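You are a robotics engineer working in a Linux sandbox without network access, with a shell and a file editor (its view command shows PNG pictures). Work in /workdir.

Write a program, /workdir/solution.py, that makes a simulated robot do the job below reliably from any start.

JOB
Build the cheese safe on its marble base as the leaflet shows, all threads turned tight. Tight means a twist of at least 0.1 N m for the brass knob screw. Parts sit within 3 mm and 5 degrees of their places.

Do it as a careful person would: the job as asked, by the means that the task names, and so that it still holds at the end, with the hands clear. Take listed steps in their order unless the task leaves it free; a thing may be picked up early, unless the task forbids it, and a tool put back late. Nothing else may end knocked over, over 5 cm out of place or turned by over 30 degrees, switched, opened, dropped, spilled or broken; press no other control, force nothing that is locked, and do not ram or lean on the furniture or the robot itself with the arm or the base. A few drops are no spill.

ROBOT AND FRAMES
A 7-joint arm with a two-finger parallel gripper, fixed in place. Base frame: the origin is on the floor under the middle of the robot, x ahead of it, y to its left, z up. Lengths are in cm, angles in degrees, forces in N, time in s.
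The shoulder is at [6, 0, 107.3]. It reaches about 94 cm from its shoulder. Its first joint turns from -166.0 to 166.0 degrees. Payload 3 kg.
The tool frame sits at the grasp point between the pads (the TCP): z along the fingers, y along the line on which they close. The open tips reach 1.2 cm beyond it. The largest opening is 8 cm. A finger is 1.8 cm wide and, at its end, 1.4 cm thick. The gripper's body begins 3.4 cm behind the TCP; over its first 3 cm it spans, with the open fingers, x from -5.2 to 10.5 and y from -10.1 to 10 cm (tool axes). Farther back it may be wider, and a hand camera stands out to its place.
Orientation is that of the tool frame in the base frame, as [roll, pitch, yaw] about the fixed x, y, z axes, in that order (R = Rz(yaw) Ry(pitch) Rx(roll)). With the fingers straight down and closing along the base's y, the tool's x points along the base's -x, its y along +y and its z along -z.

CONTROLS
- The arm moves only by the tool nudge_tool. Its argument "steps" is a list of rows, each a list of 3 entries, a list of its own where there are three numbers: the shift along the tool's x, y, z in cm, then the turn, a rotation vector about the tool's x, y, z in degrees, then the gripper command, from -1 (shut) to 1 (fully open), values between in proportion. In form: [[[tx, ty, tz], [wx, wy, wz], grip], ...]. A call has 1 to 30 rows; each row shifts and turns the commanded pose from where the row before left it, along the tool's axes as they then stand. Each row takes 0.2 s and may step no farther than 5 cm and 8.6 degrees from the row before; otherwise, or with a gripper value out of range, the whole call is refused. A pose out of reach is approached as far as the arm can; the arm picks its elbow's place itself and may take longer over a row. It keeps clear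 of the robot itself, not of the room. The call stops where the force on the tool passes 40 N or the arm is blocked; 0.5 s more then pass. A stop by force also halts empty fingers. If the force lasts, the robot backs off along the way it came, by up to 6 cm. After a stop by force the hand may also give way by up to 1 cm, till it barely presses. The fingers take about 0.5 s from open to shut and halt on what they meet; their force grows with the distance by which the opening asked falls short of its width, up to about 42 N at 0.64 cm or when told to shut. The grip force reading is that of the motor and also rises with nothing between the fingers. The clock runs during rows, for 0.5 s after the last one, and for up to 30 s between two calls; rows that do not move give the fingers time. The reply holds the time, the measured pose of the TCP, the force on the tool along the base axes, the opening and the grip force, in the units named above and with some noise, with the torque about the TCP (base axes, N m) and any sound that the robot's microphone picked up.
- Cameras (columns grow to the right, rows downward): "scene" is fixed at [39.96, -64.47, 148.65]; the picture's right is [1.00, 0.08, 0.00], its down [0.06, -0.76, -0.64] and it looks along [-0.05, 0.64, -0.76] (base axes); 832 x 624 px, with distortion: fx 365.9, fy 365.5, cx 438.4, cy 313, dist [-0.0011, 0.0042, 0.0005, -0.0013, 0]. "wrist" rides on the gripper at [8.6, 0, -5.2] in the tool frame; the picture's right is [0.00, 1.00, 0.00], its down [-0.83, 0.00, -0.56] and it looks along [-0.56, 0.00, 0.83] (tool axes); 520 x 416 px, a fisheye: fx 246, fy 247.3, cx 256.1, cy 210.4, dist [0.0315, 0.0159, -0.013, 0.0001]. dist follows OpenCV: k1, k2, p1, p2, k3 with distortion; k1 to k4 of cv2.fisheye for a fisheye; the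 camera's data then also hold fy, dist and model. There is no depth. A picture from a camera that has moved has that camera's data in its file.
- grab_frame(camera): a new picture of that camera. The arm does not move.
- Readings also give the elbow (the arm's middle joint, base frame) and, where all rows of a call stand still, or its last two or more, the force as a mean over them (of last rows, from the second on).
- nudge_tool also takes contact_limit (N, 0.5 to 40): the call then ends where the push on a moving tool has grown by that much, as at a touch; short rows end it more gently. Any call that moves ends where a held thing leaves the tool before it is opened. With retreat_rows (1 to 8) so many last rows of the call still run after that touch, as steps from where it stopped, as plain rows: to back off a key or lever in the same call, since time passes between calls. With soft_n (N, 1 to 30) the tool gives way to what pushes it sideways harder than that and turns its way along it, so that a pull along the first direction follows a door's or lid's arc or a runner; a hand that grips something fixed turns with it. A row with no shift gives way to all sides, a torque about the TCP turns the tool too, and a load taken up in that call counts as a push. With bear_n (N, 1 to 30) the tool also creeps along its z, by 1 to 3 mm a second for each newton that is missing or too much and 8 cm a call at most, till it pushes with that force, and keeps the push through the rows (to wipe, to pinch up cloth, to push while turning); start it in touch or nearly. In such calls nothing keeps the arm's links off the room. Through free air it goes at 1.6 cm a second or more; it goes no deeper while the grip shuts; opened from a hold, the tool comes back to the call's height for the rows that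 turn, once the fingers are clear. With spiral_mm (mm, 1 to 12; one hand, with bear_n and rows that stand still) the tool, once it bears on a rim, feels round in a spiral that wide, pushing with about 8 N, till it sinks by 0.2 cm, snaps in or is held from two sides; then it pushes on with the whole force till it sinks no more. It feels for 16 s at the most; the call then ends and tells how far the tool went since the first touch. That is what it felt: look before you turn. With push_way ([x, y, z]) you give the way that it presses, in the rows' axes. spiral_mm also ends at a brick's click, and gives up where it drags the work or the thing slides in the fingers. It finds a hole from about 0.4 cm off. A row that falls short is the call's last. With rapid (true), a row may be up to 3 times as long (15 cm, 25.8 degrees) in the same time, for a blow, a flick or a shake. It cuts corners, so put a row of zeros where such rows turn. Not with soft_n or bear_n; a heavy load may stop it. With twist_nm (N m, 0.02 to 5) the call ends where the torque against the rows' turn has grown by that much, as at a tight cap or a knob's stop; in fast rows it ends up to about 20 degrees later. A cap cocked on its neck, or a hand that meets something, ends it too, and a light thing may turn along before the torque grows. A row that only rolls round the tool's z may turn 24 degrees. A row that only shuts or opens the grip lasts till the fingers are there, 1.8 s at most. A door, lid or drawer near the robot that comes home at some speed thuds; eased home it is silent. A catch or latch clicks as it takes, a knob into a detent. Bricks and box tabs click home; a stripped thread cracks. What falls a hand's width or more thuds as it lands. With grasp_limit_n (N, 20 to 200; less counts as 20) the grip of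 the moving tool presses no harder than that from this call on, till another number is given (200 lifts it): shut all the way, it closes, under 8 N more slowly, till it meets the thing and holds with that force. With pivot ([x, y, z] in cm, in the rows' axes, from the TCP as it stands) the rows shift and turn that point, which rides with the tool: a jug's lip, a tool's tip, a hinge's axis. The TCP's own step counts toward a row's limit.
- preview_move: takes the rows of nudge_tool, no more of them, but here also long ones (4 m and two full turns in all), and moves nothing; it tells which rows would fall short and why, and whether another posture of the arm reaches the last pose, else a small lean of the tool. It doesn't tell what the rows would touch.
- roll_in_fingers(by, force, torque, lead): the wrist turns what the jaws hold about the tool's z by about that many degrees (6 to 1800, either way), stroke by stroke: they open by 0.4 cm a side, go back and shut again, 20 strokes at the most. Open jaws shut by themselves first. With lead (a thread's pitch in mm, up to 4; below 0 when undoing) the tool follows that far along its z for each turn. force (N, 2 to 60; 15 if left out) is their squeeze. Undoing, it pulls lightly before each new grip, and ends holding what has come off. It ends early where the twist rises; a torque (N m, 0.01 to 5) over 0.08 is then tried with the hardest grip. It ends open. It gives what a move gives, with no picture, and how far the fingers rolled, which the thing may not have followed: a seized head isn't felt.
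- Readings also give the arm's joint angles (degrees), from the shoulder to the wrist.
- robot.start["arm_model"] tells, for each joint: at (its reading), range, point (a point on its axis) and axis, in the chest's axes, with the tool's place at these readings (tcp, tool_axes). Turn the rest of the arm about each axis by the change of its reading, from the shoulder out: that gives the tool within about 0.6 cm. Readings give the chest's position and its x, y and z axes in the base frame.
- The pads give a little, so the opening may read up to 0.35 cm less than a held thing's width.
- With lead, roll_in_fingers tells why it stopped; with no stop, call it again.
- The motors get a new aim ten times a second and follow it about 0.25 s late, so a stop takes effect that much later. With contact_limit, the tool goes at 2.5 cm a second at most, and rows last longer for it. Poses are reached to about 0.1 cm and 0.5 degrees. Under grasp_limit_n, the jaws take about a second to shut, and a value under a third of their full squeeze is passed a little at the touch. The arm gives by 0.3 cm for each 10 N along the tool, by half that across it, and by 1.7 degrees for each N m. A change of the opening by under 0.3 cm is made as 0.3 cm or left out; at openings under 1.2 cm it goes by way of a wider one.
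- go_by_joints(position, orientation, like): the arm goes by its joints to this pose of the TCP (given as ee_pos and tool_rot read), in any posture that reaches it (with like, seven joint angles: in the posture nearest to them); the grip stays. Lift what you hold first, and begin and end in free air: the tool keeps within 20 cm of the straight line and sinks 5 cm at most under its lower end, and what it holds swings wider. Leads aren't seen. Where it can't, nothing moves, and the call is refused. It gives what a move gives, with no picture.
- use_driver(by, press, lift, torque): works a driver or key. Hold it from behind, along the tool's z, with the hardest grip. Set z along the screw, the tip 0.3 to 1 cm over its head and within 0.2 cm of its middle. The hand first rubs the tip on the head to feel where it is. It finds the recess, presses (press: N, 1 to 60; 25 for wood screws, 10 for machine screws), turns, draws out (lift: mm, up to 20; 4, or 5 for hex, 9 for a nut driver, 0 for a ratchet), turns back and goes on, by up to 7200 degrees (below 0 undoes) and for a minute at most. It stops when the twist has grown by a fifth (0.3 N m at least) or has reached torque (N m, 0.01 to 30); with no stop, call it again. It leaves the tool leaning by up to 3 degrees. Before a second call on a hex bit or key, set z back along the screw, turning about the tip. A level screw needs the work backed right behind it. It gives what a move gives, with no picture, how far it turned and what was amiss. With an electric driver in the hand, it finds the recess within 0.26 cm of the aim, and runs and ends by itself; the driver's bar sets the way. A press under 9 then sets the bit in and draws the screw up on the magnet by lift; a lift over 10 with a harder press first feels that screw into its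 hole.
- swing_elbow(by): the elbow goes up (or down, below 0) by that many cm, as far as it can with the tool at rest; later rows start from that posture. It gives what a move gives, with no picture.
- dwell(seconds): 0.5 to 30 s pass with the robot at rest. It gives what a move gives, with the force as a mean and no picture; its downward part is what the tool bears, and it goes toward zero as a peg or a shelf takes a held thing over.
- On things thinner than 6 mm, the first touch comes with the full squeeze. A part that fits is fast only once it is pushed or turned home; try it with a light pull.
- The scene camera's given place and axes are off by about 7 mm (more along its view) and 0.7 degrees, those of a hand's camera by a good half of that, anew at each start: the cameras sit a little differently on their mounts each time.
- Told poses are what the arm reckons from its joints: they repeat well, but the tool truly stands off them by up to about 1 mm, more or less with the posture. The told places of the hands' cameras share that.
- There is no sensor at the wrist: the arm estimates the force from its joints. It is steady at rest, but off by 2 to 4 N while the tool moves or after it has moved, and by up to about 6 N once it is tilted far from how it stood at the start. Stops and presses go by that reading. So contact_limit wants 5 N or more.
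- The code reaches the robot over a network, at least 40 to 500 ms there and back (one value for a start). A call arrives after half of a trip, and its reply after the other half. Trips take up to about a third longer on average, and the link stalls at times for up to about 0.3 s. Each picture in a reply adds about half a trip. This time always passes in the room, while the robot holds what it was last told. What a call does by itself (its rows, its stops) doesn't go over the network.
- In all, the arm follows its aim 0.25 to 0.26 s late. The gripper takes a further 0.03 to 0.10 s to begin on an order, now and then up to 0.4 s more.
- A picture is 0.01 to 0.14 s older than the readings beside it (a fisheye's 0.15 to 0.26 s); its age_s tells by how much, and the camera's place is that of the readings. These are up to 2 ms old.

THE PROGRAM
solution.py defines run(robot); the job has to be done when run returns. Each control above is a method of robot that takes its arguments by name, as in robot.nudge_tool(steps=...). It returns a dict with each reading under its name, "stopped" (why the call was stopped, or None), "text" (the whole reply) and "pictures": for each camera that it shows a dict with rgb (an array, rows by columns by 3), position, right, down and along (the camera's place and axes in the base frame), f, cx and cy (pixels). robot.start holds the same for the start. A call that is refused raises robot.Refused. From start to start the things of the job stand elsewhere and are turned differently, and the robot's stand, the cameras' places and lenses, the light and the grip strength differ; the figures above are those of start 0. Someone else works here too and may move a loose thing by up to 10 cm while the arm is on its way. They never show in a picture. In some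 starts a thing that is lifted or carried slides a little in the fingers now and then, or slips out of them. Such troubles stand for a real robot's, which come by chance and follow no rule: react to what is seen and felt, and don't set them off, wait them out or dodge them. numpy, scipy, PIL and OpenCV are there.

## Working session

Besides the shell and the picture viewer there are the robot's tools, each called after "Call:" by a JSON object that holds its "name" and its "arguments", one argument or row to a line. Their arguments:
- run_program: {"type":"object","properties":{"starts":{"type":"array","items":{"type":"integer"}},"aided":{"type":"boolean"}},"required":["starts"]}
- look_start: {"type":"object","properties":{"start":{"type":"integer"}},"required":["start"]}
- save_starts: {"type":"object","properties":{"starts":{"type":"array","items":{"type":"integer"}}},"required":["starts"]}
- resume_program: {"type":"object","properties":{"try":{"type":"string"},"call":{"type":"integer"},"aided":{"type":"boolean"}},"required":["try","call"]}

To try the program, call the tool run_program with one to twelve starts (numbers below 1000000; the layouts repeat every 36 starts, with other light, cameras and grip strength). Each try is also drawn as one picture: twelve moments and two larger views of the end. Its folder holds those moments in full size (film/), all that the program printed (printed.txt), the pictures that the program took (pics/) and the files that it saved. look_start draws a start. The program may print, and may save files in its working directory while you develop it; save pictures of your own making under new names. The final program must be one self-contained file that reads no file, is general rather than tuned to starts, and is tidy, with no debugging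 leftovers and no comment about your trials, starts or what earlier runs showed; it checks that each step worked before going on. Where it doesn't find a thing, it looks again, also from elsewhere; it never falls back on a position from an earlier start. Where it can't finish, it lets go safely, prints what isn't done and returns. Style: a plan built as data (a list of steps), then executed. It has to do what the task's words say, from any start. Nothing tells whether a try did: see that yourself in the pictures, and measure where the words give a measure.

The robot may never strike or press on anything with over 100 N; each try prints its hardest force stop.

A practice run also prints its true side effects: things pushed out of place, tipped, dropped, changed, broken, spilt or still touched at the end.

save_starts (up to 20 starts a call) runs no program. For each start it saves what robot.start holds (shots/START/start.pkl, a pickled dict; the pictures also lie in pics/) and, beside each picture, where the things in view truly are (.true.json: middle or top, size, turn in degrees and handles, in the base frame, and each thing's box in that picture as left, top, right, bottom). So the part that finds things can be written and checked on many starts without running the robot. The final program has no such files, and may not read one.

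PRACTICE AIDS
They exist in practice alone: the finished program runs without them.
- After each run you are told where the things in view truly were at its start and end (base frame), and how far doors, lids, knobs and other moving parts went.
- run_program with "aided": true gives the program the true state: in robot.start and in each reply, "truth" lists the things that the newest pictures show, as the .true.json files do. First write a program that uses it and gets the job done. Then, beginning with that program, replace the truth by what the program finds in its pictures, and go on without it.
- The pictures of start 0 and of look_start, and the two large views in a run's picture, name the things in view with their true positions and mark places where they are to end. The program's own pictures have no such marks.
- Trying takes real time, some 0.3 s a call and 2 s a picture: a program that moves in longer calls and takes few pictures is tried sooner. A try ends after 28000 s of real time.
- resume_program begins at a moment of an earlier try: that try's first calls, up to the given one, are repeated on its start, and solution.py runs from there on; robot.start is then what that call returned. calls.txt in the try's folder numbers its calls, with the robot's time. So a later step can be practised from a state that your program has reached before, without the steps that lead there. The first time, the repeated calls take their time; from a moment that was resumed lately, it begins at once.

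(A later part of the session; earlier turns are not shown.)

Call:
{"name": "run_program", "arguments": {
  "starts": [4,6,7,8,10,12,28,29],
  "aided": true
}}

```text
start 4: the program ran to its end; ended at 1050 s after 415 calls; force stops 0; side effects: none; picture: runs/029_start4/film.png
truly, at the start (base frame, cm): marble base middle [48.5, 50.1, 82.1], turned -44.0 degrees; beech spacer sleeve middle [59.1, 30.8, 76.1], turned -25.0 degrees; round cheese shelf middle [30.1, 56.0, 75.1], turned -49.0 degrees; grooved post middle [15.1, 65.3, 80.8], turned -40.0 degrees; grooved post middle [19.7, 61.4, 80.8], turned -40.0 degrees; grooved post middle [23.5, 66.0, 80.8], turned -40.0 degrees; grooved post middle [19.0, 69.8, 80.8], turned -40.0 degrees; gauze panel middle [65.0, 38.2, 79.7], turned -40.0 degrees; gauze panel middle [67.6, 41.3, 79.7], turned -40.0 degrees; gauze panel middle [70.2, 44.3, 79.7], turned -40.0 degrees; gauze panel middle [72.7, 47.4, 79.7], turned -40.0 degrees; green safe roof middle [35.3, 82.5, 75.4], turned 155.0 degrees; white china knob middle [81.4, 30.6, 75.0], turned 166.0 degrees; brass knob screw middle [65.1, 16.7, 78.0], turned -39.0 degrees; post holder middle [19.3, 65.6, 75.1], turned -40.0 degrees
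truly, at the end (base frame, cm): marble base middle [48.5, 50.1, 82.1], turned -44.0 degrees; round cheese shelf middle [48.5, 50.2, 81.5], turned -86.0 degrees; grooved post middle [38.6, 49.9, 80.8], turned -44.0 degrees; grooved post middle [48.2, 60.1, 80.8], turned -133.0 degrees; grooved post middle [48.8, 40.3, 80.8], turned 46.0 degrees; grooved post middle [58.4, 50.4, 80.8], turned 137.0 degrees; gauze panel middle [63.0, 37.9, 79.8], turned -40.0 degrees; gauze panel middle [65.4, 40.4, 79.7], turned -40.0 degrees; gauze panel middle [67.9, 43.5, 79.7], turned -40.0 degrees; gauze panel middle [70.8, 46.8, 79.7], turned -40.0 degrees; green safe roof middle [35.3, 82.5, 75.4], turned 155.0 degrees; white china knob middle [81.4, 30.6, 75.0], turned 166.0 degrees; brass knob screw middle [65.1, 16.7, 78.0], turned -39.0 degrees; cross screwdriver middle [68.8, 21.2, 84.8], turned -134.0 degrees; screwdriver holder middle [67.0, 19.0, 76.2], turned -39.0 degrees; panel holder middle [66.8, 42.2, 75.3], turned -40.0 degrees
bring the panels within reach: the rack was not found again
slide in panel 1: the rack was not found again
slide in panel 1: the rack was not found again
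slide in panel 1: the rack was not found again
slide in panel 1: the rack was not found again
slide in panel 1: the rack was not found again
Not done: slide in panel 1; slide in panel 2; slide in panel 3; slide in panel 4; put on the roof; put on the knob; bring the screwdriver within reach; run the screw into the knob; tighten the screw; put the screwdriver back; push its block back.

start 6: the program ran to its end; ended at 300 s after 83 calls; force stops 0; side effects: none; picture: runs/029_start6/film.png
truly, at the start (base frame, cm): marble base middle [39.6, 39.6, 82.1], turned -45.0 degrees; beech spacer sleeve middle [61.7, 34.9, 76.1], turned 30.0 degrees; round cheese shelf middle [19.8, 46.4, 75.1], turned 147.0 degrees; grooved post middle [6.8, 60.4, 80.8], turned -61.0 degrees; grooved post middle [9.8, 55.2, 80.8], turned -61.0 degrees; grooved post middle [15.0, 58.1, 80.8], turned -61.0 degrees; grooved post middle [12.1, 63.3, 80.8], turned -61.0 degrees; gauze panel middle [48.4, 21.6, 79.7], turned -43.0 degrees; gauze panel middle [51.2, 24.5, 79.7], turned -43.0 degrees; gauze panel middle [53.9, 27.4, 79.7], turned -43.0 degrees; gauze panel middle [56.6, 30.3, 79.7], turned -43.0 degrees; green safe roof middle [32.2, 72.2, 75.4], turned 39.0 degrees; white china knob middle [44.0, 12.1, 75.0], turned -91.0 degrees; brass knob screw middle [59.6, 12.6, 78.0], turned -40.0 degrees; post holder middle [10.9, 59.2, 75.1], turned -61.0 degrees; panel holder middle [52.5, 26.0, 75.3], turned -43.0 degrees
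truly, at the end (base frame, cm): marble base middle [39.6, 39.6, 82.1], turned -45.0 degrees; beech spacer sleeve middle [60.6, 36.3, 75.2], turned 43.0 degrees; round cheese shelf middle [19.8, 46.4, 75.1], turned 147.0 degrees; grooved post middle [6.8, 60.4, 80.8], turned -61.0 degrees; grooved post middle [9.8, 55.2, 80.8], turned -61.0 degrees; grooved post middle [15.0, 58.1, 80.8], turned -61.0 degrees; grooved post middle [12.1, 63.3, 80.8], turned -61.0 degrees; gauze panel middle [48.4, 21.6, 79.7], turned -43.0 degrees; gauze panel middle [51.2, 24.5, 79.7], turned -43.0 degrees; gauze panel middle [53.9, 27.4, 79.7], turned -43.0 degrees; gauze panel middle [56.6, 30.3, 79.7], turned -43.0 degrees; green safe roof middle [32.2, 72.2, 75.4], turned 39.0 degrees; white china knob middle [44.0, 12.1, 75.0], turned -91.0 degrees; brass knob screw middle [59.6, 12.6, 78.0], turned -40.0 degrees; cross screwdriver middle [63.3, 17.0, 84.8], turned -134.0 degrees; leaflet middle [69.7, 57.7, 87.3], turned -57.0 degrees
slide the sleeve over the rod: it slipped out of the fingers
slide the sleeve over the rod: the hand cannot get at the sleeve or at its place
slide the sleeve over the rod: the hand cannot get at the sleeve or at its place
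slide the sleeve over the rod: the hand cannot get at the sleeve or at its place
slide the sleeve over the rod: the hand cannot get at the sleeve or at its place
Not done: slide the sleeve over the rod; slide the shelf over the rod; bring the base within reach; see how the posts are turned; set post 1; set post 2; set post 3; set post 4; measure the posts; bring the panels within reach; slide in panel 1; slide in panel 2; slide in panel 3; slide in panel 4; put on the roof; put on the knob; bring the screwdriver within reach; run the screw into the knob; tighten the screw; put the screwdriver back; push its block back.

start 7: the program ran to its end; ended at 749 s after 311 calls; force stops 0; side effects: none; picture: runs/029_start7/film.png
truly, at the start (base frame, cm): marble base middle [48.7, 55.9, 82.1], turned -45.0 degrees; beech spacer sleeve middle [44.1, 41.5, 76.1], turned 161.0 degrees; round cheese shelf middle [25.8, 59.9, 75.1], turned -52.0 degrees; grooved post middle [13.6, 71.9, 80.8], turned -33.0 degrees; grooved post middle [18.6, 68.6, 80.8], turned -33.0 degrees; grooved post middle [21.9, 73.6, 80.8], turned -33.0 degrees; grooved post middle [16.9, 76.9, 80.8], turned -33.0 degrees; gauze panel middle [61.9, 42.9, 79.7], turned -51.0 degrees; gauze panel middle [65.0, 45.4, 79.7], turned -51.0 degrees; gauze panel middle [68.1, 48.0, 79.7], turned -51.0 degrees; gauze panel middle [71.2, 50.5, 79.7], turned -51.0 degrees; green safe roof middle [35.6, 82.2, 75.4], turned -152.0 degrees; white china knob middle [54.9, 31.2, 75.0], turned 171.0 degrees; brass knob screw middle [72.7, 33.2, 78.0], turned -50.0 degrees; cross screwdriver middle [77.1, 36.9, 84.8], turned -144.0 degrees; screwdriver holder middle [75.0, 35.1, 76.2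], turned -50.0 degrees
truly, at the end (base frame, cm): marble base middle [48.7, 55.9, 82.1], turned -45.0 degrees; round cheese shelf middle [48.8, 55.8, 81.5], turned -55.0 degrees; grooved post middle [38.8, 55.8, 80.8], turned -45.0 degrees; grooved post middle [48.7, 65.8, 80.8], turned -135.0 degrees; grooved post middle [48.8, 45.9, 80.8], turned 45.0 degrees; grooved post middle [58.7, 55.9, 80.8], turned 135.0 degrees; gauze panel middle [43.8, 60.8, 81.1], turned 45.0 degrees; gauze panel middle [43.8, 50.9, 81.1], turned 135.0 degrees; gauze panel middle [53.7, 51.0, 81.1], turned 45.0 degrees; gauze panel middle [67.0, 45.2, 76.9], turned -37.0 degrees; green safe roof middle [35.6, 82.2, 75.4], turned -152.0 degrees; white china knob middle [54.9, 31.2, 75.0], turned 171.0 degrees; brass knob screw middle [72.7, 33.2, 78.0], turned -50.0 degrees; cross screwdriver middle [77.1, 36.9, 84.8], turned -144.0 degrees; panel holder middle [65.3, 44.7, 75.3], turned -51.0 degrees; screwdriver holder middle [75.0, 35.1, 76.2], turned -50.0 degrees
slide in panel 4: it slipped out of the fingers
slide in panel 4: the hand cannot get at the panel or at its place
slide in panel 4: the hand cannot get at the panel or at its place
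slide in panel 4: the hand cannot get at the panel or at its place
slide in panel 4: the hand cannot get at the panel or at its place
Not done: slide in panel 4; put on the roof; put on the knob; bring the screwdriver within reach; run the screw into the knob; tighten the screw; put the screwdriver back; push its block back.

start 8: the program ran to its end; ended at 1122 s after 388 calls; force stops 0; side effects: none; picture: runs/029_start8/film.png
truly, at the start (base frame, cm): marble base middle [50.2, 36.1, 82.1], turned -45.0 degrees; beech spacer sleeve middle [47.8, 21.0, 76.1], turned -168.0 degrees; round cheese shelf middle [29.5, 41.1, 75.1], turned -37.0 degrees; grooved post middle [15.2, 54.2, 80.8], turned -56.0 degrees; grooved post middle [18.6, 49.2, 80.8], turned -56.0 degrees; grooved post middle [23.5, 52.6, 80.8], turned -56.0 degrees; grooved post middle [20.2, 57.5, 80.8], turned -56.0 degrees; gauze panel middle [64.2, 21.7, 79.7], turned -41.0 degrees; gauze panel middle [66.8, 24.7, 79.7], turned -41.0 degrees; gauze panel middle [69.4, 27.8, 79.7], turned -41.0 degrees; gauze panel middle [72.0, 30.8, 79.7], turned -41.0 degrees; green safe roof middle [41.9, 60.3, 75.4], turned 130.0 degrees; white china knob middle [56.1, 16.3, 75.0], turned -102.0 degrees; post holder middle [19.4, 53.4, 75.1], turned -56.0 degrees
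truly, at the end (base frame, cm): marble base middle [50.2, 36.1, 82.1], turned -45.0 degrees; beech spacer sleeve middle [50.2, 36.1, 78.3], turned -152.0 degrees; round cheese shelf middle [50.2, 36.1, 81.5], turned -52.0 degrees; grooved post middle [15.2, 54.2, 80.8], turned -56.0 degrees; grooved post middle [26.1, 43.5, 80.0], turned -72.0 degrees; grooved post middle [23.5, 52.6, 80.8], turned -56.0 degrees; grooved post middle [20.2, 57.6, 80.8], turned -56.0 degrees; gauze panel middle [64.2, 21.7, 79.7], turned -41.0 degrees; gauze panel middle [66.8, 24.7, 79.7], turned -41.0 degrees; gauze panel middle [69.4, 27.8, 79.7], turned -41.0 degrees; gauze panel middle [72.0, 30.8, 79.7], turned -41.0 degrees; green safe roof middle [41.9, 60.3, 75.4], turned 130.0 degrees; white china knob middle [56.1, 16.3, 75.0], turned -102.0 degrees
set post 1: it slipped out of the fingers
set post 1: the post was not found again
set post 1: the post was not found again
set post 1: the post was not found again
set post 1: the post was not found again
Not done: set post 1; set post 2; set post 3; set post 4; measure the posts; bring the panels within reach; slide in panel 1; slide in panel 2; slide in panel 3; slide in panel 4; put on the roof; put on the knob; bring the screwdriver within reach; run the screw into the knob; tighten the screw; put the screwdriver back; push its block back.

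start 10: the program ran to its end; ended at 994 s after 426 calls; force stops 0; side effects: none; picture: runs/029_start10/film.png
truly, at the start (base frame, cm): marble base middle [42.7, 42.7, 82.1], turned 129.0 degrees; beech spacer sleeve middle [49.0, 26.8, 76.1], turned -106.0 degrees; round cheese shelf middle [27.4, 53.5, 75.1], turned -41.0 degrees; grooved post middle [11.4, 64.7, 80.8], turned -50.0 degrees; grooved post middle [15.2, 60.1, 80.8], turned -50.0 degrees; grooved post middle [19.8, 64.0, 80.8], turned -50.0 degrees; grooved post middle [15.9, 68.5, 80.8], turned -50.0 degrees; gauze panel middle [60.7, 47.5, 79.7], turned -34.0 degrees; gauze panel middle [63.0, 50.8, 79.7], turned -34.0 degrees; gauze panel middle [65.2, 54.1, 79.7], turned -34.0 degrees; gauze panel middle [67.5, 57.4, 79.7], turned -34.0 degrees; green safe roof middle [34.1, 73.6, 75.4], turned -126.0 degrees; white china knob middle [59.1, 29.6, 75.0], turned -154.0 degrees; brass knob screw middle [62.1, 20.7, 78.0], turned -72.0 degrees; post holder middle [15.6, 64.3, 75.1], turned -50.0 degrees
truly, at the end (base frame, cm): marble base middle [42.7, 42.7, 82.1], turned 129.0 degrees; round cheese shelf middle [42.7, 42.7, 81.5], turned -63.0 degrees; grooved post middle [32.8, 43.7, 80.8], turned -51.0 degrees; grooved post middle [43.8, 52.5, 80.8], turned -141.0 degrees; grooved post middle [41.6, 32.8, 80.8], turned 38.0 degrees; grooved post middle [52.5, 41.6, 80.8], turned 129.0 degrees; gauze panel middle [58.1, 44.9, 79.7], turned -35.0 degrees; gauze panel middle [60.4, 47.8, 79.7], turned -35.0 degrees; gauze panel middle [62.8, 51.4, 79.7], turned -35.0 degrees; gauze panel middle [64.9, 54.4, 79.7], turned -35.0 degrees; green safe roof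 middle [34.1, 73.6, 75.4], turned -126.0 degrees; white china knob middle [59.1, 29.6, 75.0], turned -154.0 degrees; brass knob screw middle [62.1, 20.7, 78.0], turned -72.0 degrees; cross screwdriver middle [67.6, 22.5, 84.8], turned -166.0 degrees; screwdriver holder middle [65.0, 21.6, 76.2], turned -72.0 degrees; panel holder middle [61.6, 49.7, 75.3], turned -35.0 degrees
bring the panels within reach: the rack was not found again
slide in panel 1: the rack was not found again
slide in panel 1: the rack was not found again
slide in panel 1: the rack was not found again
slide in panel 1: the rack was not found again
slide in panel 1: the rack was not found again
Not done: slide in panel 1; slide in panel 2; slide in panel 3; slide in panel 4; put on the roof; put on the knob; bring the screwdriver within reach; run the screw into the knob; tighten the screw; put the screwdriver back; push its block back.

start 12: the program ran to its end; ended at 598 s after 250 calls; force stops 0; side effects: none; picture: runs/029_start12/film.png
truly, at the start (base frame, cm): marble base middle [44.5, 50.3, 82.1], turned -51.0 degrees; beech spacer sleeve middle [36.2, 37.9, 76.1], turned -70.0 degrees; round cheese shelf middle [20.7, 59.1, 75.1], turned 18.0 degrees; grooved post middle [6.6, 70.6, 80.8], turned -44.0 degrees; grooved post middle [10.9, 66.4, 80.8], turned -44.0 degrees; grooved post middle [15.1, 70.7, 80.8], turned -44.0 degrees; grooved post middle [10.8, 74.9, 80.8], turned -44.0 degrees; gauze panel middle [57.0, 34.2, 79.7], turned -46.0 degrees; gauze panel middle [59.9, 36.9, 79.7], turned -46.0 degrees; gauze panel middle [62.7, 39.7, 79.7], turned -46.0 degrees; gauze panel middle [65.6, 42.5, 79.7], turned -46.0 degrees; green safe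 roof middle [33.2, 77.7, 75.4], turned 58.0 degrees; white china knob middle [48.8, 26.4, 75.0], turned 114.0 degrees; brass knob screw middle [60.3, 18.3, 78.0], turned -63.0 degrees; post holder middle [10.9, 70.6, 75.1], turned -44.0 degrees
truly, at the end (base frame, cm): marble base middle [39.9, 52.5, 82.1], turned -51.0 degrees; round cheese shelf middle [39.9, 52.5, 81.5], turned -23.0 degrees; grooved post middle [30.1, 53.5, 80.8], turned -51.0 degrees; grooved post middle [41.0, 62.3, 80.8], turned -141.0 degrees; grooved post middle [38.9, 42.6, 80.8], turned 38.0 degrees; grooved post middle [45.6, 65.3, 80.0], turned 172.0 degrees; gauze panel middle [57.0, 34.2, 79.7], turned -46.0 degrees; gauze panel middle [59.9, 36.9, 79.7], turned -46.0 degrees; gauze panel middle [62.7, 39.7, 79.7], turned -46.0 degrees; gauze panel middle [65.6, 42.5, 79.7], turned -46.0 degrees; green safe roof middle [33.2, 77.7, 75.4], turned 58.0 degrees; white china knob middle [48.8, 26.4, 75.0], turned 114.0 degrees; brass knob screw middle [60.3, 18.3, 78.0], turned -63.0 degrees; panel holder middle [61.3, 38.3, 75.3], turned -46.0 degrees; leaflet middle [71.7, 61.9, 87.3], turned -40.0 degrees; cross screwdriver middle [65.4, 21.0, 84.8], turned -157.0 degrees
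find the base: the base could not be measured
set post 4: it slipped out of the fingers
set post 4: the hand cannot get at the post or at its place
set post 4: the hand cannot get at the post or at its place
set post 4: the hand cannot get at the post or at its place
set post 4: the hand cannot get at the post or at its place
Not done: set post 4; measure the posts; bring the panels within reach; slide in panel 1; slide in panel 2; slide in panel 3; slide in panel 4; put on the roof; put on the knob; bring the screwdriver within reach; run the screw into the knob; tighten the screw; put the screwdriver back; push its block back.

start 28: the program ran to its end; ended at 672 s after 293 calls; force stops 1, the hardest at 40 N; side effects: none; picture: runs/029_start28/film.png
truly, at the start (base frame, cm): marble base middle [45.3, 44.2, 82.1], turned -44.0 degrees; beech spacer sleeve middle [33.7, 27.3, 76.1], turned 94.0 degrees; round cheese shelf middle [25.3, 49.3, 75.1], turned -151.0 degrees; grooved post middle [8.7, 61.8, 80.8], turned -20.0 degrees; grooved post middle [14.3, 59.7, 80.8], turned -20.0 degrees; grooved post middle [16.4, 65.3, 80.8], turned -20.0 degrees; grooved post middle [10.7, 67.4, 80.8], turned -20.0 degrees; gauze panel middle [58.8, 29.6, 79.7], turned -48.0 degrees; gauze panel middle [61.7, 32.3, 79.7], turned -48.0 degrees; gauze panel middle [64.7, 35.0, 79.7], turned -48.0 degrees; gauze panel middle [67.6, 37.7, 79.7], turned -48.0 degrees; green safe roof middle [36.7, 70.3, 75.4], turned 101.0 degrees; white china knob middle [44.4, 21.5, 75.0], turned -4.0 degrees; brass knob screw middle [70.8, 18.2, 78.0], turned -42.0 degrees; panel holder middle [63.2, 33.7, 75.3], turned -48.0 degrees; cross screwdriver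 middle [74.6, 22.6, 84.8], turned -136.0 degrees
truly, at the end (base frame, cm): marble base middle [52.8, 49.1, 82.1], turned -42.0 degrees; beech spacer sleeve middle [52.8, 49.1, 78.3], turned 93.0 degrees; round cheese shelf middle [52.8, 49.1, 81.5], turned -163.0 degrees; grooved post middle [42.9, 48.6, 80.8], turned -42.0 degrees; grooved post middle [52.2, 59.0, 80.8], turned -132.0 degrees; grooved post middle [28.4, 52.0, 80.0], turned 9.0 degrees; grooved post middle [10.7, 67.4, 80.8], turned -20.0 degrees; gauze panel middle [58.8, 29.6, 79.7], turned -48.0 degrees; gauze panel middle [61.7, 32.3, 79.7], turned -48.0 degrees; gauze panel middle [64.7, 35.0, 79.7], turned -48.0 degrees; gauze panel middle [67.6, 37.7, 79.7], turned -48.0 degrees; green safe roof middle [36.7, 70.3, 75.4], turned 101.0 degrees; white china knob middle [44.4, 21.5, 75.0], turned -4.0 degrees; brass knob screw middle [70.8, 18.2, 78.0], turned -42.0 degrees; leaflet middle [80.3, 61.4, 87.3], turned -41.0 degrees; panel holder middle [63.2, 33.7, 75.3], turned -48.0 degrees
find the base: the base could not be measured
slide the sleeve over the rod: it slipped out of the fingers
set post 3: it slipped out of the fingers
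set post 3: the arm was stopped (stopped in row 8: the force on the tool passed its limit at 40 N (the readings are from after the stop); the commanded pose is now the measured one)
set post 3: the post could not be measured
set post 3: the post could not be measured
set post 3: the fingers missed the post
Not done: set post 3; set post 4; measure the posts; bring the panels within reach; slide in panel 1; slide in panel 2; slide in panel 3; slide in panel 4; put on the roof; put on the knob; bring the screwdriver within reach; run the screw into the knob; tighten the screw; put the screwdriver back; push its block back.

start 29: the program ran to its end; ended at 819 s after 346 calls; force stops 0; side effects: none; picture: runs/029_start29/film.png
truly, at the start (base frame, cm): marble base middle [55.0, 62.2, 82.1], turned -38.0 degrees; beech spacer sleeve middle [51.2, 35.3, 76.1], turned -146.0 degrees; round cheese shelf middle [31.1, 63.6, 75.1], turned -39.0 degrees; grooved post middle [15.5, 73.1, 80.8], turned -56.0 degrees; grooved post middle [18.9, 68.1, 80.8], turned -56.0 degrees; grooved post middle [23.9, 71.5, 80.8], turned -56.0 degrees; grooved post middle [20.5, 76.4, 80.8], turned -56.0 degrees; gauze panel middle [59.3, 36.1, 79.7], turned -44.0 degrees; gauze panel middle [62.1, 38.9, 79.7], turned -44.0 degrees; gauze panel middle [64.8, 41.8, 79.7], turned -44.0 degrees; gauze panel middle [67.6, 44.7, 79.7], turned -44.0 degrees; green safe roof middle [36.6, 83.0, 75.4], turned -140.0 degrees; white china knob middle [41.4, 49.4, 75.0], turned 153.0 degrees; brass knob screw middle [72.1, 26.2, 78.0], turned -42.0 degrees; post holder middle [19.7, 72.3, 75.1], turned -56.0 degrees
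truly, at the end (base frame, cm): marble base middle [48.7, 58.3, 82.1], turned -38.0 degrees; round cheese shelf middle [48.7, 58.4, 81.5], turned 72.0 degrees; grooved post middle [49.9, 48.5, 80.8], turned 52.0 degrees; grooved post middle [38.8, 57.1, 80.8], turned -39.0 degrees; gauze panel middle [44.4, 52.8, 81.1], turned 142.0 degrees; green safe roof middle [48.6, 58.4, 87.6], turned 143.0 degrees; white china knob middle [41.4, 49.4, 75.0], turned 153.0 degrees; brass knob screw middle [72.1, 26.2, 78.0], turned -42.0 degrees; panel holder middle [63.4, 40.4, 75.3], turned -44.0 degrees; post holder middle [19.7, 72.3, 75.1], turned -56.0 degrees; cross screwdriver middle [76.0, 30.5, 84.8], turned -136.0 degrees
put on the knob: the arm was stopped (stopped in row 14: the force on the tool changed by as much as was asked; the commanded pose now lies on the row's line, as far along as the tool got)
put on the knob: the arm was stopped (stopped in row 13: the force on the tool changed by as much as was asked; the commanded pose now lies on the row's line, as far along as the tool got)
put on the knob: the arm was stopped (stopped in row 14: the force on the tool changed by as much as was asked; the commanded pose now lies on the row's line, as far along as the tool got)
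put on the knob: the arm was stopped (stopped in row 13: the force on the tool changed by as much as was asked; the commanded pose now lies on the row's line, as far along as the tool got)
put on the knob: the arm was stopped (stopped in row 14: the force on the tool changed by as much as was asked; the commanded pose now lies on the row's line, as far along as the tool got)
Not done: put on the knob; bring the screwdriver within reach; run the screw into the knob; tighten the screw; put the screwdriver back; push its block back.
```

```bash
cd /workdir; ls; wc -l src/*.py dev/*.py; ls runs | tail -20
```

```text
dev
pics
runs
shots
solution.py
src
src_v1
start0
view
   103 src/a_geometry.py
   116 src/b_shapes.py
   142 src/c_parts.py
   207 src/d_vision.py
   185 src/e_search.py
   140 src/e_tracing.py
   238 src/f_arm.py
   370 src/g_bench.py
   470 src/h_hands.py
   248 src/i_job.py
    14 dev/build.py
     1 dev/cal.py
    69 dev/dbg.py
    22 dev/drops.py
    20 dev/drops2.py
    25 dev/e1.py
    29 dev/e2.py
    31 dev/geo.py
    24 dev/layouts.py
    68 dev/lib.py
    35 dev/m1.py
    10 dev/m2.py
    51 dev/m3.py
     7 dev/m4.py
    30 dev/m5.py
    10 dev/mont.py
     6 dev/sub.py
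    25 dev/sum.py
    11 dev/sv.py
    21 dev/t_chart.py
    13 dev/t_find.py
    38 dev/t_plan.py
    26 dev/t_search.py
    11 dev/tile.py
     7 dev/truth.py
    58 dev/x1.py
    22 dev/x10.py
     9 dev/x11.py
    19 dev/x2.py
    42 dev/x3.py
    43 dev/x4.py
    39 dev/x5.py
    35 dev/x6.py
    20 dev/x7.py
    22 dev/x8.py
    12 dev/x9.py
    38 dev/xlib.py
  3182 total
025_start9
026_start0
027_start13
027_start16
027_start19
027_start22
027_start25
027_start28
027_start3
027_start8
028_start11
028_start2
029_start10
029_start12
029_start28
029_start29
029_start4
029_start6
029_start7
029_start8
```

```bash
cd /workdir; cat src/a_geometry.py src/b_shapes.py src/c_parts.py
```

```text
"""Builds the cheese safe on its marble base.

Parts are found in the wrist camera's pictures and measured by fitting their edges. The camera's
mount is calibrated on the base first. Lengths are in cm, angles in degrees, forces in N.
"""
from copy import copy
from itertools import islice
from typing import NamedTuple

import cv2
import numpy as np
from scipy import ndimage
from scipy.optimize import least_squares
from scipy.spatial import cKDTree
from scipy.spatial.transform import Rotation

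# ---------------------------------------------------------------------------------- geometry

X, Y, Z = np.eye(3)


def turn(vector):
    """The rotation matrix of a rotation vector."""
    return Rotation.from_rotvec(np.asarray(vector, float), degrees=True).as_matrix()


def turn_of(matrix):
    """The rotation vector of a rotation matrix."""
    return Rotation.from_matrix(matrix).as_rotvec(degrees=True)


def unit(v):
    v = np.asarray(v, float)
    return v / (np.linalg.norm(v, axis=-1, keepdims=True) + 1e-12)


def norm(v):
    return float(np.linalg.norm(v))


def wrap(angle, period=360.0):
    return (angle + period / 2) % period - period / 2


def heading(v):
    return float(np.degrees(np.arctan2(v[1], v[0])))


def toward(angle):
    return turn(angle * Z) @ X


def angle_between(a, b):
    return float(np.degrees(np.arctan2(norm(np.cross(a, b)), np.dot(a, b))))


def swing(a, b):
    """The smallest rotation that takes direction a to direction b."""
    return turn(unit(np.cross(a, b)) * angle_between(a, b))


class Pose:
    """A place and an orientation."""

    def __init__(self, p=(0, 0, 0), R=None):
        self.p = np.array(p, float)
        self.R = np.eye(3) if R is None else np.array(R, float)

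    @staticmethod
    def upright(p, yaw=0.0):
        return Pose(p, turn(yaw * Z))

    def __matmul__(self, other):
        return Pose(self.p + self.R @ other.p, self.R @ other.R)

    def __call__(self, points):
        return np.asarray(points, float) @ self.R.T + self.p

    def inverse(self):
        return Pose(-self.R.T @ self.p, self.R.T)

    def shifted(self, by):
        return Pose(self.p + by, self.R)

    def raised(self, by):
        return self.shifted(by * Z)

    def varied(self, x):
        """Shifted by x[:3] and turned by x[3:], both in its own axes."""
        return self @ Pose(x[:3], turn(x[3:6]))

    def gap(self, other):
        """The distance and the angle to another pose."""
        return norm(self.p - other.p), norm(turn_of(self.R.T @ other.R))

    @property
    def yaw(self):
        return heading(self.R[:, 0])

    @property
    def lean(self):
        return angle_between(self.R[:, 2], Z)


# ------------------------------------------------------------------------------------ shapes

# What tells an edge's inside from its outside, as weights on the picture's red, green and blue.
ANY, DARK, GREEN, WHITE, BLUE = np.array([[0, 0, 0], [-0.58, -0.58, -0.58], [-1.6, 1.6, 0],
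                                          [-0.2, 0.2, 1.0], [-1.0, -0.2, 1.2]])


class Shape:
    """A part as points on its edges and as convex solids that hide what lies behind them."""

    def __init__(self):
        self.rows = np.zeros((0, 12))   # point, tangent, inward direction, contrast
        self.walls = []                 # round walls: their outlines depend on the viewpoint
        self.solids = []                # each as (plane normals, plane offsets)
        self.cloud = np.zeros((0, 3))   # points all over its surface, for keeping clear of it

    def add(self, points, tangents, inward, contrast):
        columns = np.broadcast_arrays(points, tangents, inward, contrast)
        self.rows = np.vstack([self.rows, np.hstack(columns)])
        return self

    def line(self, a, b, step, inward=Z, contrast=ANY):
        a, b = np.array(a, float), np.array(b, float)
        n = max(1, round(norm(b - a) / step))
        share = (np.arange(n)[:, None] + 1.0) / (n + 1)
        return self.add(a + share * (b - a), unit(b - a), inward, contrast)

    def outline(self, corners, z, step, contrast=ANY):
        """A level polygon, given anticlockwise."""
        points = np.array([(x, y, z) for x, y in corners])
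        for a, b in zip(points, np.roll(points, -1, 0)):
            self.line(a, b, step, np.cross(Z, unit(b - a)), contrast)
        return self

    def ring(self, radius, z, count, contrast=ANY, centre=(0, 0)):
        angles = 2 * np.pi * (np.arange(count) + 0.5) / count
        out = np.c_[np.cos(angles), np.sin(angles), np.zeros(count)]
        return self.add(radius * out + (*centre, z), np.cross(Z, out), -out, contrast)

    def block(self, low, high):
        self.solids.append((np.vstack([np.eye(3), -np.eye(3)]), np.r_[high, -np.array(low)]))
        ticks = [np.linspace(a, b, min(int((b - a) / 1.5) + 2, 21)) for a, b in zip(low, high)]
        points = np.stack(np.meshgrid(*ticks), -1).reshape(-1, 3)
        self.cloud = np.vstack([self.cloud, points[((points == low) | (points == high)).any(1)]])
        return self

    def drum(self, radius, low, high):
        normals = np.array([toward(a) for a in range(0, 360, 18)] + [Z, -Z])
        self.solids.append((normals, np.r_[np.full(20, radius * 0.985), high, -low]))
        rim = radius * normals[:20:1 if radius > 2 else 2]
        self.cloud = np.vstack([self.cloud] + [rim + z * Z for z in np.linspace(
            low, high, int((high - low) / 1.5) + 2)])
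        return self

    def include(self, other, pose):
        """Takes in another shape; its round walls count only where they share this one's axis."""
        rows = other.rows
        self.add(pose(rows[:, :3]), rows[:, 3:6] @ pose.R.T, rows[:, 6:9] @ pose.R.T, rows[:, 9:])
        if norm(pose.p[:2]) < 0.2 and pose.lean < 3:
            self.walls += [(z + pose.p[2], *rest) for z, *rest in other.walls]
        self.solids += [(n @ pose.R.T, d + n @ pose.R.T @ pose.p) for n, d in other.solids]
        self.cloud = np.vstack([self.cloud, pose(other.cloud)])
        return self

    def wall(self, profile, step, contrast=ANY, oval=1.0):
        """The outline of a round wall through (height, radius) pairs; oval scales it along y."""
        heights, radii = np.array(profile, float).T
        z = np.arange(heights[0] + step / 2, heights[-1], step)
        radius = np.interp(z, heights, radii)
        slope = (np.interp(z + 0.02, heights, radii) - np.interp(z - 0.02, heights, radii)) / 0.04
        self.walls.append((z, radius, slope, contrast, oval))
        return self

    def edges(self, eye):
        """The edge rows as seen from a point in the shape's own frame."""
        rows = [self.rows]
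        distance, facing = max(np.hypot(eye[0], eye[1]), 1e-6), unit(eye * (1, 1, 0))
        for z, radius, slope, contrast, oval in self.walls:
            cos = (radius + slope * (eye[2] - z)) / distance
            keep = np.abs(cos) < 0.9
            cos, sin = cos[keep, None], np.sqrt(1 - cos[keep, None] ** 2)
            for side in (1, -1):
                out = cos * facing + side * sin * np.cross(Z, facing)
                rows.append(np.hstack([out * (1, oval, 0) * radius[keep, None] + z[keep, None] * Z,
                                       unit(Z + slope[keep, None] * out), -out,
                                       np.broadcast_to(contrast, out.shape)]))
        return np.vstack(rows)

    def entries(self, eye, points, margin):
        """At what share of the way to each point a ray enters the solids, grown by the margin; 1 if never."""
        first = np.ones(len(points))
        for normals, offsets in self.solids:
            room = offsets + margin - normals @ eye
            rate = (points - eye) @ normals.T
            at = room / np.where(np.abs(rate) < 1e-9, 1e-9, rate)
            enters = np.where(rate < -1e-9, at, 0).max(1)
            leaves = np.where(rate >= -1e-9, at, 1).min(1)
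            first = np.where(enters < leaves, np.minimum(first, enters), first)
        return first

    def hides(self, eye, points, margin):
        return self.entries(eye, points, margin) < 1

    def depths(self, points):
        """About how far inside the solids the points are; below zero outside."""
        return np.max([(offsets - points @ normals.T).min(1) for normals, offsets in self.solids], 0)

    @property
    def middle(self):
        return (self.cloud.min(0) + self.cloud.max(0)) / 2


def rectangle(length, width, x=0.0, y=0.0):
    return [(x + i * length / 2, y + j * width / 2) for i, j in ((1, 1), (-1, 1), (-1, -1), (1, -1))]


# ------------------------------------------------------------------------------------- parts
# Each part's frame has its origin at the middle of its foot.

SLAB, ROD_TOP, SOCKET, SOCKET_FLOOR = 2.2, 16.15, 7.0, 0.8
SLEEVE_HIGH, SHELF_HIGH, POST_HIGH, PANEL_HIGH = 4.2, 2.2, 12.0, 9.9
ROOF_PLATE, ROOF_HIGH, KNOB_HIGH, SCREW_HIGH, BLOCK_HIGH = 1.2, 2.8, 2.0, 1.7, 4.5
PANEL_LONG, BAR, DRIVER_LONG, OVAL = 12.9, 1.4, 20.6, 0.94
RACK_HIGH, SEAT, LEAFLET_SLOPE = 2.6, 0.8, 63.0
ROOF_SEAT, KNOB_SEAT = 12.2, 15.0
ROUND, BEECH = ("sleeve", "shelf", "knob"), ("sleeve", "shelf", "post")
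CORNERS, PITS = rectangle(2 * SOCKET, 2 * SOCKET), rectangle(6, 6)
SLOTS = [(0, y) for y in (-6, -2, 2, 6)]


def base_shape():
    shape = Shape().outline(rectangle(18.38, 18.38), SLAB, 0.6, WHITE)
    for x, y in CORNERS:
        shape.outline(rectangle(2.26, 2.26, x, y), SLAB, 0.3, DARK)
    shape.wall([(SLAB + 2, 0.67), (ROD_TOP - 0.3, 0.67)], 0.5)
    return shape.block((-9.2, -9.2, 0), (9.2, 9.2, SLAB)).drum(0.68, SLAB, ROD_TOP)


def sleeve_shape():
    shape = Shape().ring(0.74, SLEEVE_HIGH - 0.1, 24, DARK).ring(1.2, SLEEVE_HIGH, 24)
    shape.ring(0.74, 0, 24, DARK).ring(1.2, 0, 24).wall([(0, 1.2), (SLEEVE_HIGH, 1.2)], 0.3)
    return shape.drum(1.2, 0, SLEEVE_HIGH - 0.1)


def shelf_shape():
    shape = Shape().ring(5.4, 0.6, 60).ring(1.4, SHELF_HIGH, 24).ring(0.73, SHELF_HIGH, 20, DARK)
    return shape.drum(5.4, 0, 0.6).drum(1.4, 0.6, SHELF_HIGH)


def post_shape():
    """Its grooves face along x and y."""
    a, g, d = 1.1, 0.36, 0.5
    section = [(a, a), (g, a), (g, d), (-g, d), (-g, a), (-a, a), (-a, -a), (a, -a),
               (a, -g), (d, -g), (d, g), (a, g)]
    shape = Shape().outline(section, POST_HIGH, 0.2).outline(section, 0, 0.25)
    for x, y in section:
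        if max(abs(x), abs(y)) == a:
            shape.line((x, y, 0), (x, y, POST_HIGH), 0.7, -unit([x, y, 0]))
    for low, high in (((-a, -a), (d, d)), ((-a, -a), (a, -g)), ((-a, -a), (-g, a)), ((g, g), (a, a))):
        shape.block((*low, 0), (*high, POST_HIGH))
    return shape


def panel_shape():
    """It is long along x and thin along y."""
    shape = Shape().outline(rectangle(PANEL_LONG, 0.6), PANEL_HIGH, 0.45, GREEN)
    for x, y in rectangle(PANEL_LONG, 0.6):
        shape.line((x, y, 2), (x, y, PANEL_HIGH), 0.9, -np.sign(x) * X)
    return shape.block((-PANEL_LONG / 2, -0.3, 0), (PANEL_LONG / 2, 0.3, PANEL_HIGH))


def roof_shape():
    shape = Shape().outline(rectangle(18, 18), ROOF_PLATE, 0.6)
    shape.ring(2.2, ROOF_HIGH, 32).ring(0.75, ROOF_HIGH, 24, DARK)
    return shape.block((-9, -9, 0), (9, 9, ROOF_PLATE)).drum(2.2, ROOF_PLATE, ROOF_HIGH)


def knob_shape():
    shape = Shape().ring(0.32, KNOB_HIGH, 16, DARK).ring(1.7, KNOB_HIGH - 0.3, 36).ring(1.4, KNOB_HIGH, 24)
    shape.ring(0.75, 0, 24, DARK).ring(1.68, 0, 24).wall([(0, 1.7), (KNOB_HIGH - 0.3, 1.7)], 0.3, WHITE)
    return shape.drum(1.7, 0, KNOB_HIGH - 0.3).drum(1.4, 0, KNOB_HIGH)


def screw_shape():
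    shape = Shape().ring(0.5, SCREW_HIGH - 0.1, 20)
    return shape.drum(0.5, SCREW_HIGH - 0.4, SCREW_HIGH - 0.1).drum(0.25, 0, SCREW_HIGH - 0.4)


def shank_shape():
    """What shows of the screw while the fingers cover its head."""
    shape = Shape().wall([(0.15, 0.29), (1.05, 0.29)], 0.1).ring(0.28, 0.12, 16).ring(0.5, SCREW_HIGH - 0.4, 24)
    return shape.drum(0.28, 0.12, SCREW_HIGH - 0.4).drum(0.5, SCREW_HIGH - 0.4, SCREW_HIGH - 0.1)


def panel_rim_shape():
    """What shows of a panel that is seen edge on, from over its end toward x."""
    shape, a, t = Shape(), PANEL_LONG / 2, 0.3
    for side in (1, -1):
        shape.line((-a, side * t, PANEL_HIGH), (a, side * t, PANEL_HIGH), 0.9, -side * Y, GREEN)
        shape.line((a, side * t, 0), (a, side * t, PANEL_HIGH), 0.9, -side * Y, GREEN)
    for x, z, inward, contrast in ((a, 0, Z, GREEN), (a, PANEL_HIGH, -X, ANY), (-a, PANEL_HIGH, X, GREEN)):
        shape.line((x, -0.2, z), (x, 0.2, z), 0.03, inward, contrast)
    return shape.block((-a, -t, 0), (a, t, PANEL_HIGH))


def panel_frame_shape():
    """A panel's four bars, from any side."""
    shape, flat = Shape(), Pose(PANEL_HIGH / 2 * Z, turn(90 * X))
    for z in (-0.3, 0.3):
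        shape.outline(rectangle(PANEL_LONG, PANEL_HIGH), z, 0.9, GREEN)
        shape.outline(rectangle(PANEL_LONG - 2 * BAR, PANEL_HIGH - 2 * BAR)[::-1], z, 0.9, GREEN)
    half = np.array([PANEL_LONG / 2, PANEL_HIGH / 2, 0.3])
    for axis in (X, Y):
        inset = (2 * half - BAR) * axis
        shape.block(-half + inset, half).block(-half, half - inset)
    return Shape().include(shape, flat)


def whole_screw_shape():
    return shank_shape().ring(0.5, SCREW_HIGH - 0.1, 20)


def holder_shape(length, width, height):
    shape = Shape().outline(rectangle(length, width), height, 0.4)
    return shape.block((-length / 2, -width / 2, 0), (length / 2, width / 2, height))


def driver_shape():
    """Its origin is its tip. Its handle has flats toward x and y, and is wider along x."""
    shape = Shape().wall([(13.9, 1.5), (14.7, 1.58), (15.5, 1.62), (19.3, 1.63)], 0.4, oval=OVAL)
    shape.wall([(10.8, 1.32), (11.8, 1.27)], 0.3, BLUE, OVAL).wall([(0.8, 0.28), (8, 0.28)], 0.6)
    for z, half_x, half_y in ((10.65, 1.2, 1.11), (12.93, 1.32, 1.22)):
        for out, half in ((X, half_x), (-X, half_x), (Y, half_y), (-Y, half_y)):
            side = np.cross(Z, out)
            shape.line(half * (out - 0.4 * side) + z * Z, half * (out + 0.4 * side) + z * Z, 0.15, -out)
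    shape.drum(0.27, 0, 10.6).drum(1.1, 10.65, 14).drum(1.4, 14.5, DRIVER_LONG)
    shape.cloud = np.vstack([shape.cloud, Shape().drum(1.6, 14.5, 20).cloud])
    return shape


def leaflet_shape():
    """Its origin is the middle of its lower edge, and it leans back along y."""
    up = turn(LEAFLET_SLOPE * X) @ Y
    shape = Shape().line(-21 * X, 21 * X, 1.0, up, WHITE)
    for x in (-21, 21):
        shape.line(x * X, x * X + 29.7 * up, 1.0, -np.sign(x) * X, WHITE)
    return shape.include(Shape().block((-21, 0, -0.2), (21, 29.7, 0)), Pose(R=turn(LEAFLET_SLOPE * X)))


SHAPES = {"leaflet": leaflet_shape(), "base": base_shape(), "sleeve": sleeve_shape(), "shelf": shelf_shape(),
          "post": post_shape(), "panel": panel_shape(), "roof": roof_shape(), "knob": knob_shape(),
          "screw": screw_shape(), "stand": holder_shape(11, 11, 2.2),
          "rack": holder_shape(15, 16, 2.6), "block": holder_shape(6, 11, BLOCK_HIGH),
          "driver": driver_shape()}

HELD_SHAPES = {**SHAPES, "screw": shank_shape(), "panel": panel_rim_shape()}
FALLEN_SHAPES = {**SHAPES, "screw": whole_screw_shape(), "panel": panel_frame_shape()}
```

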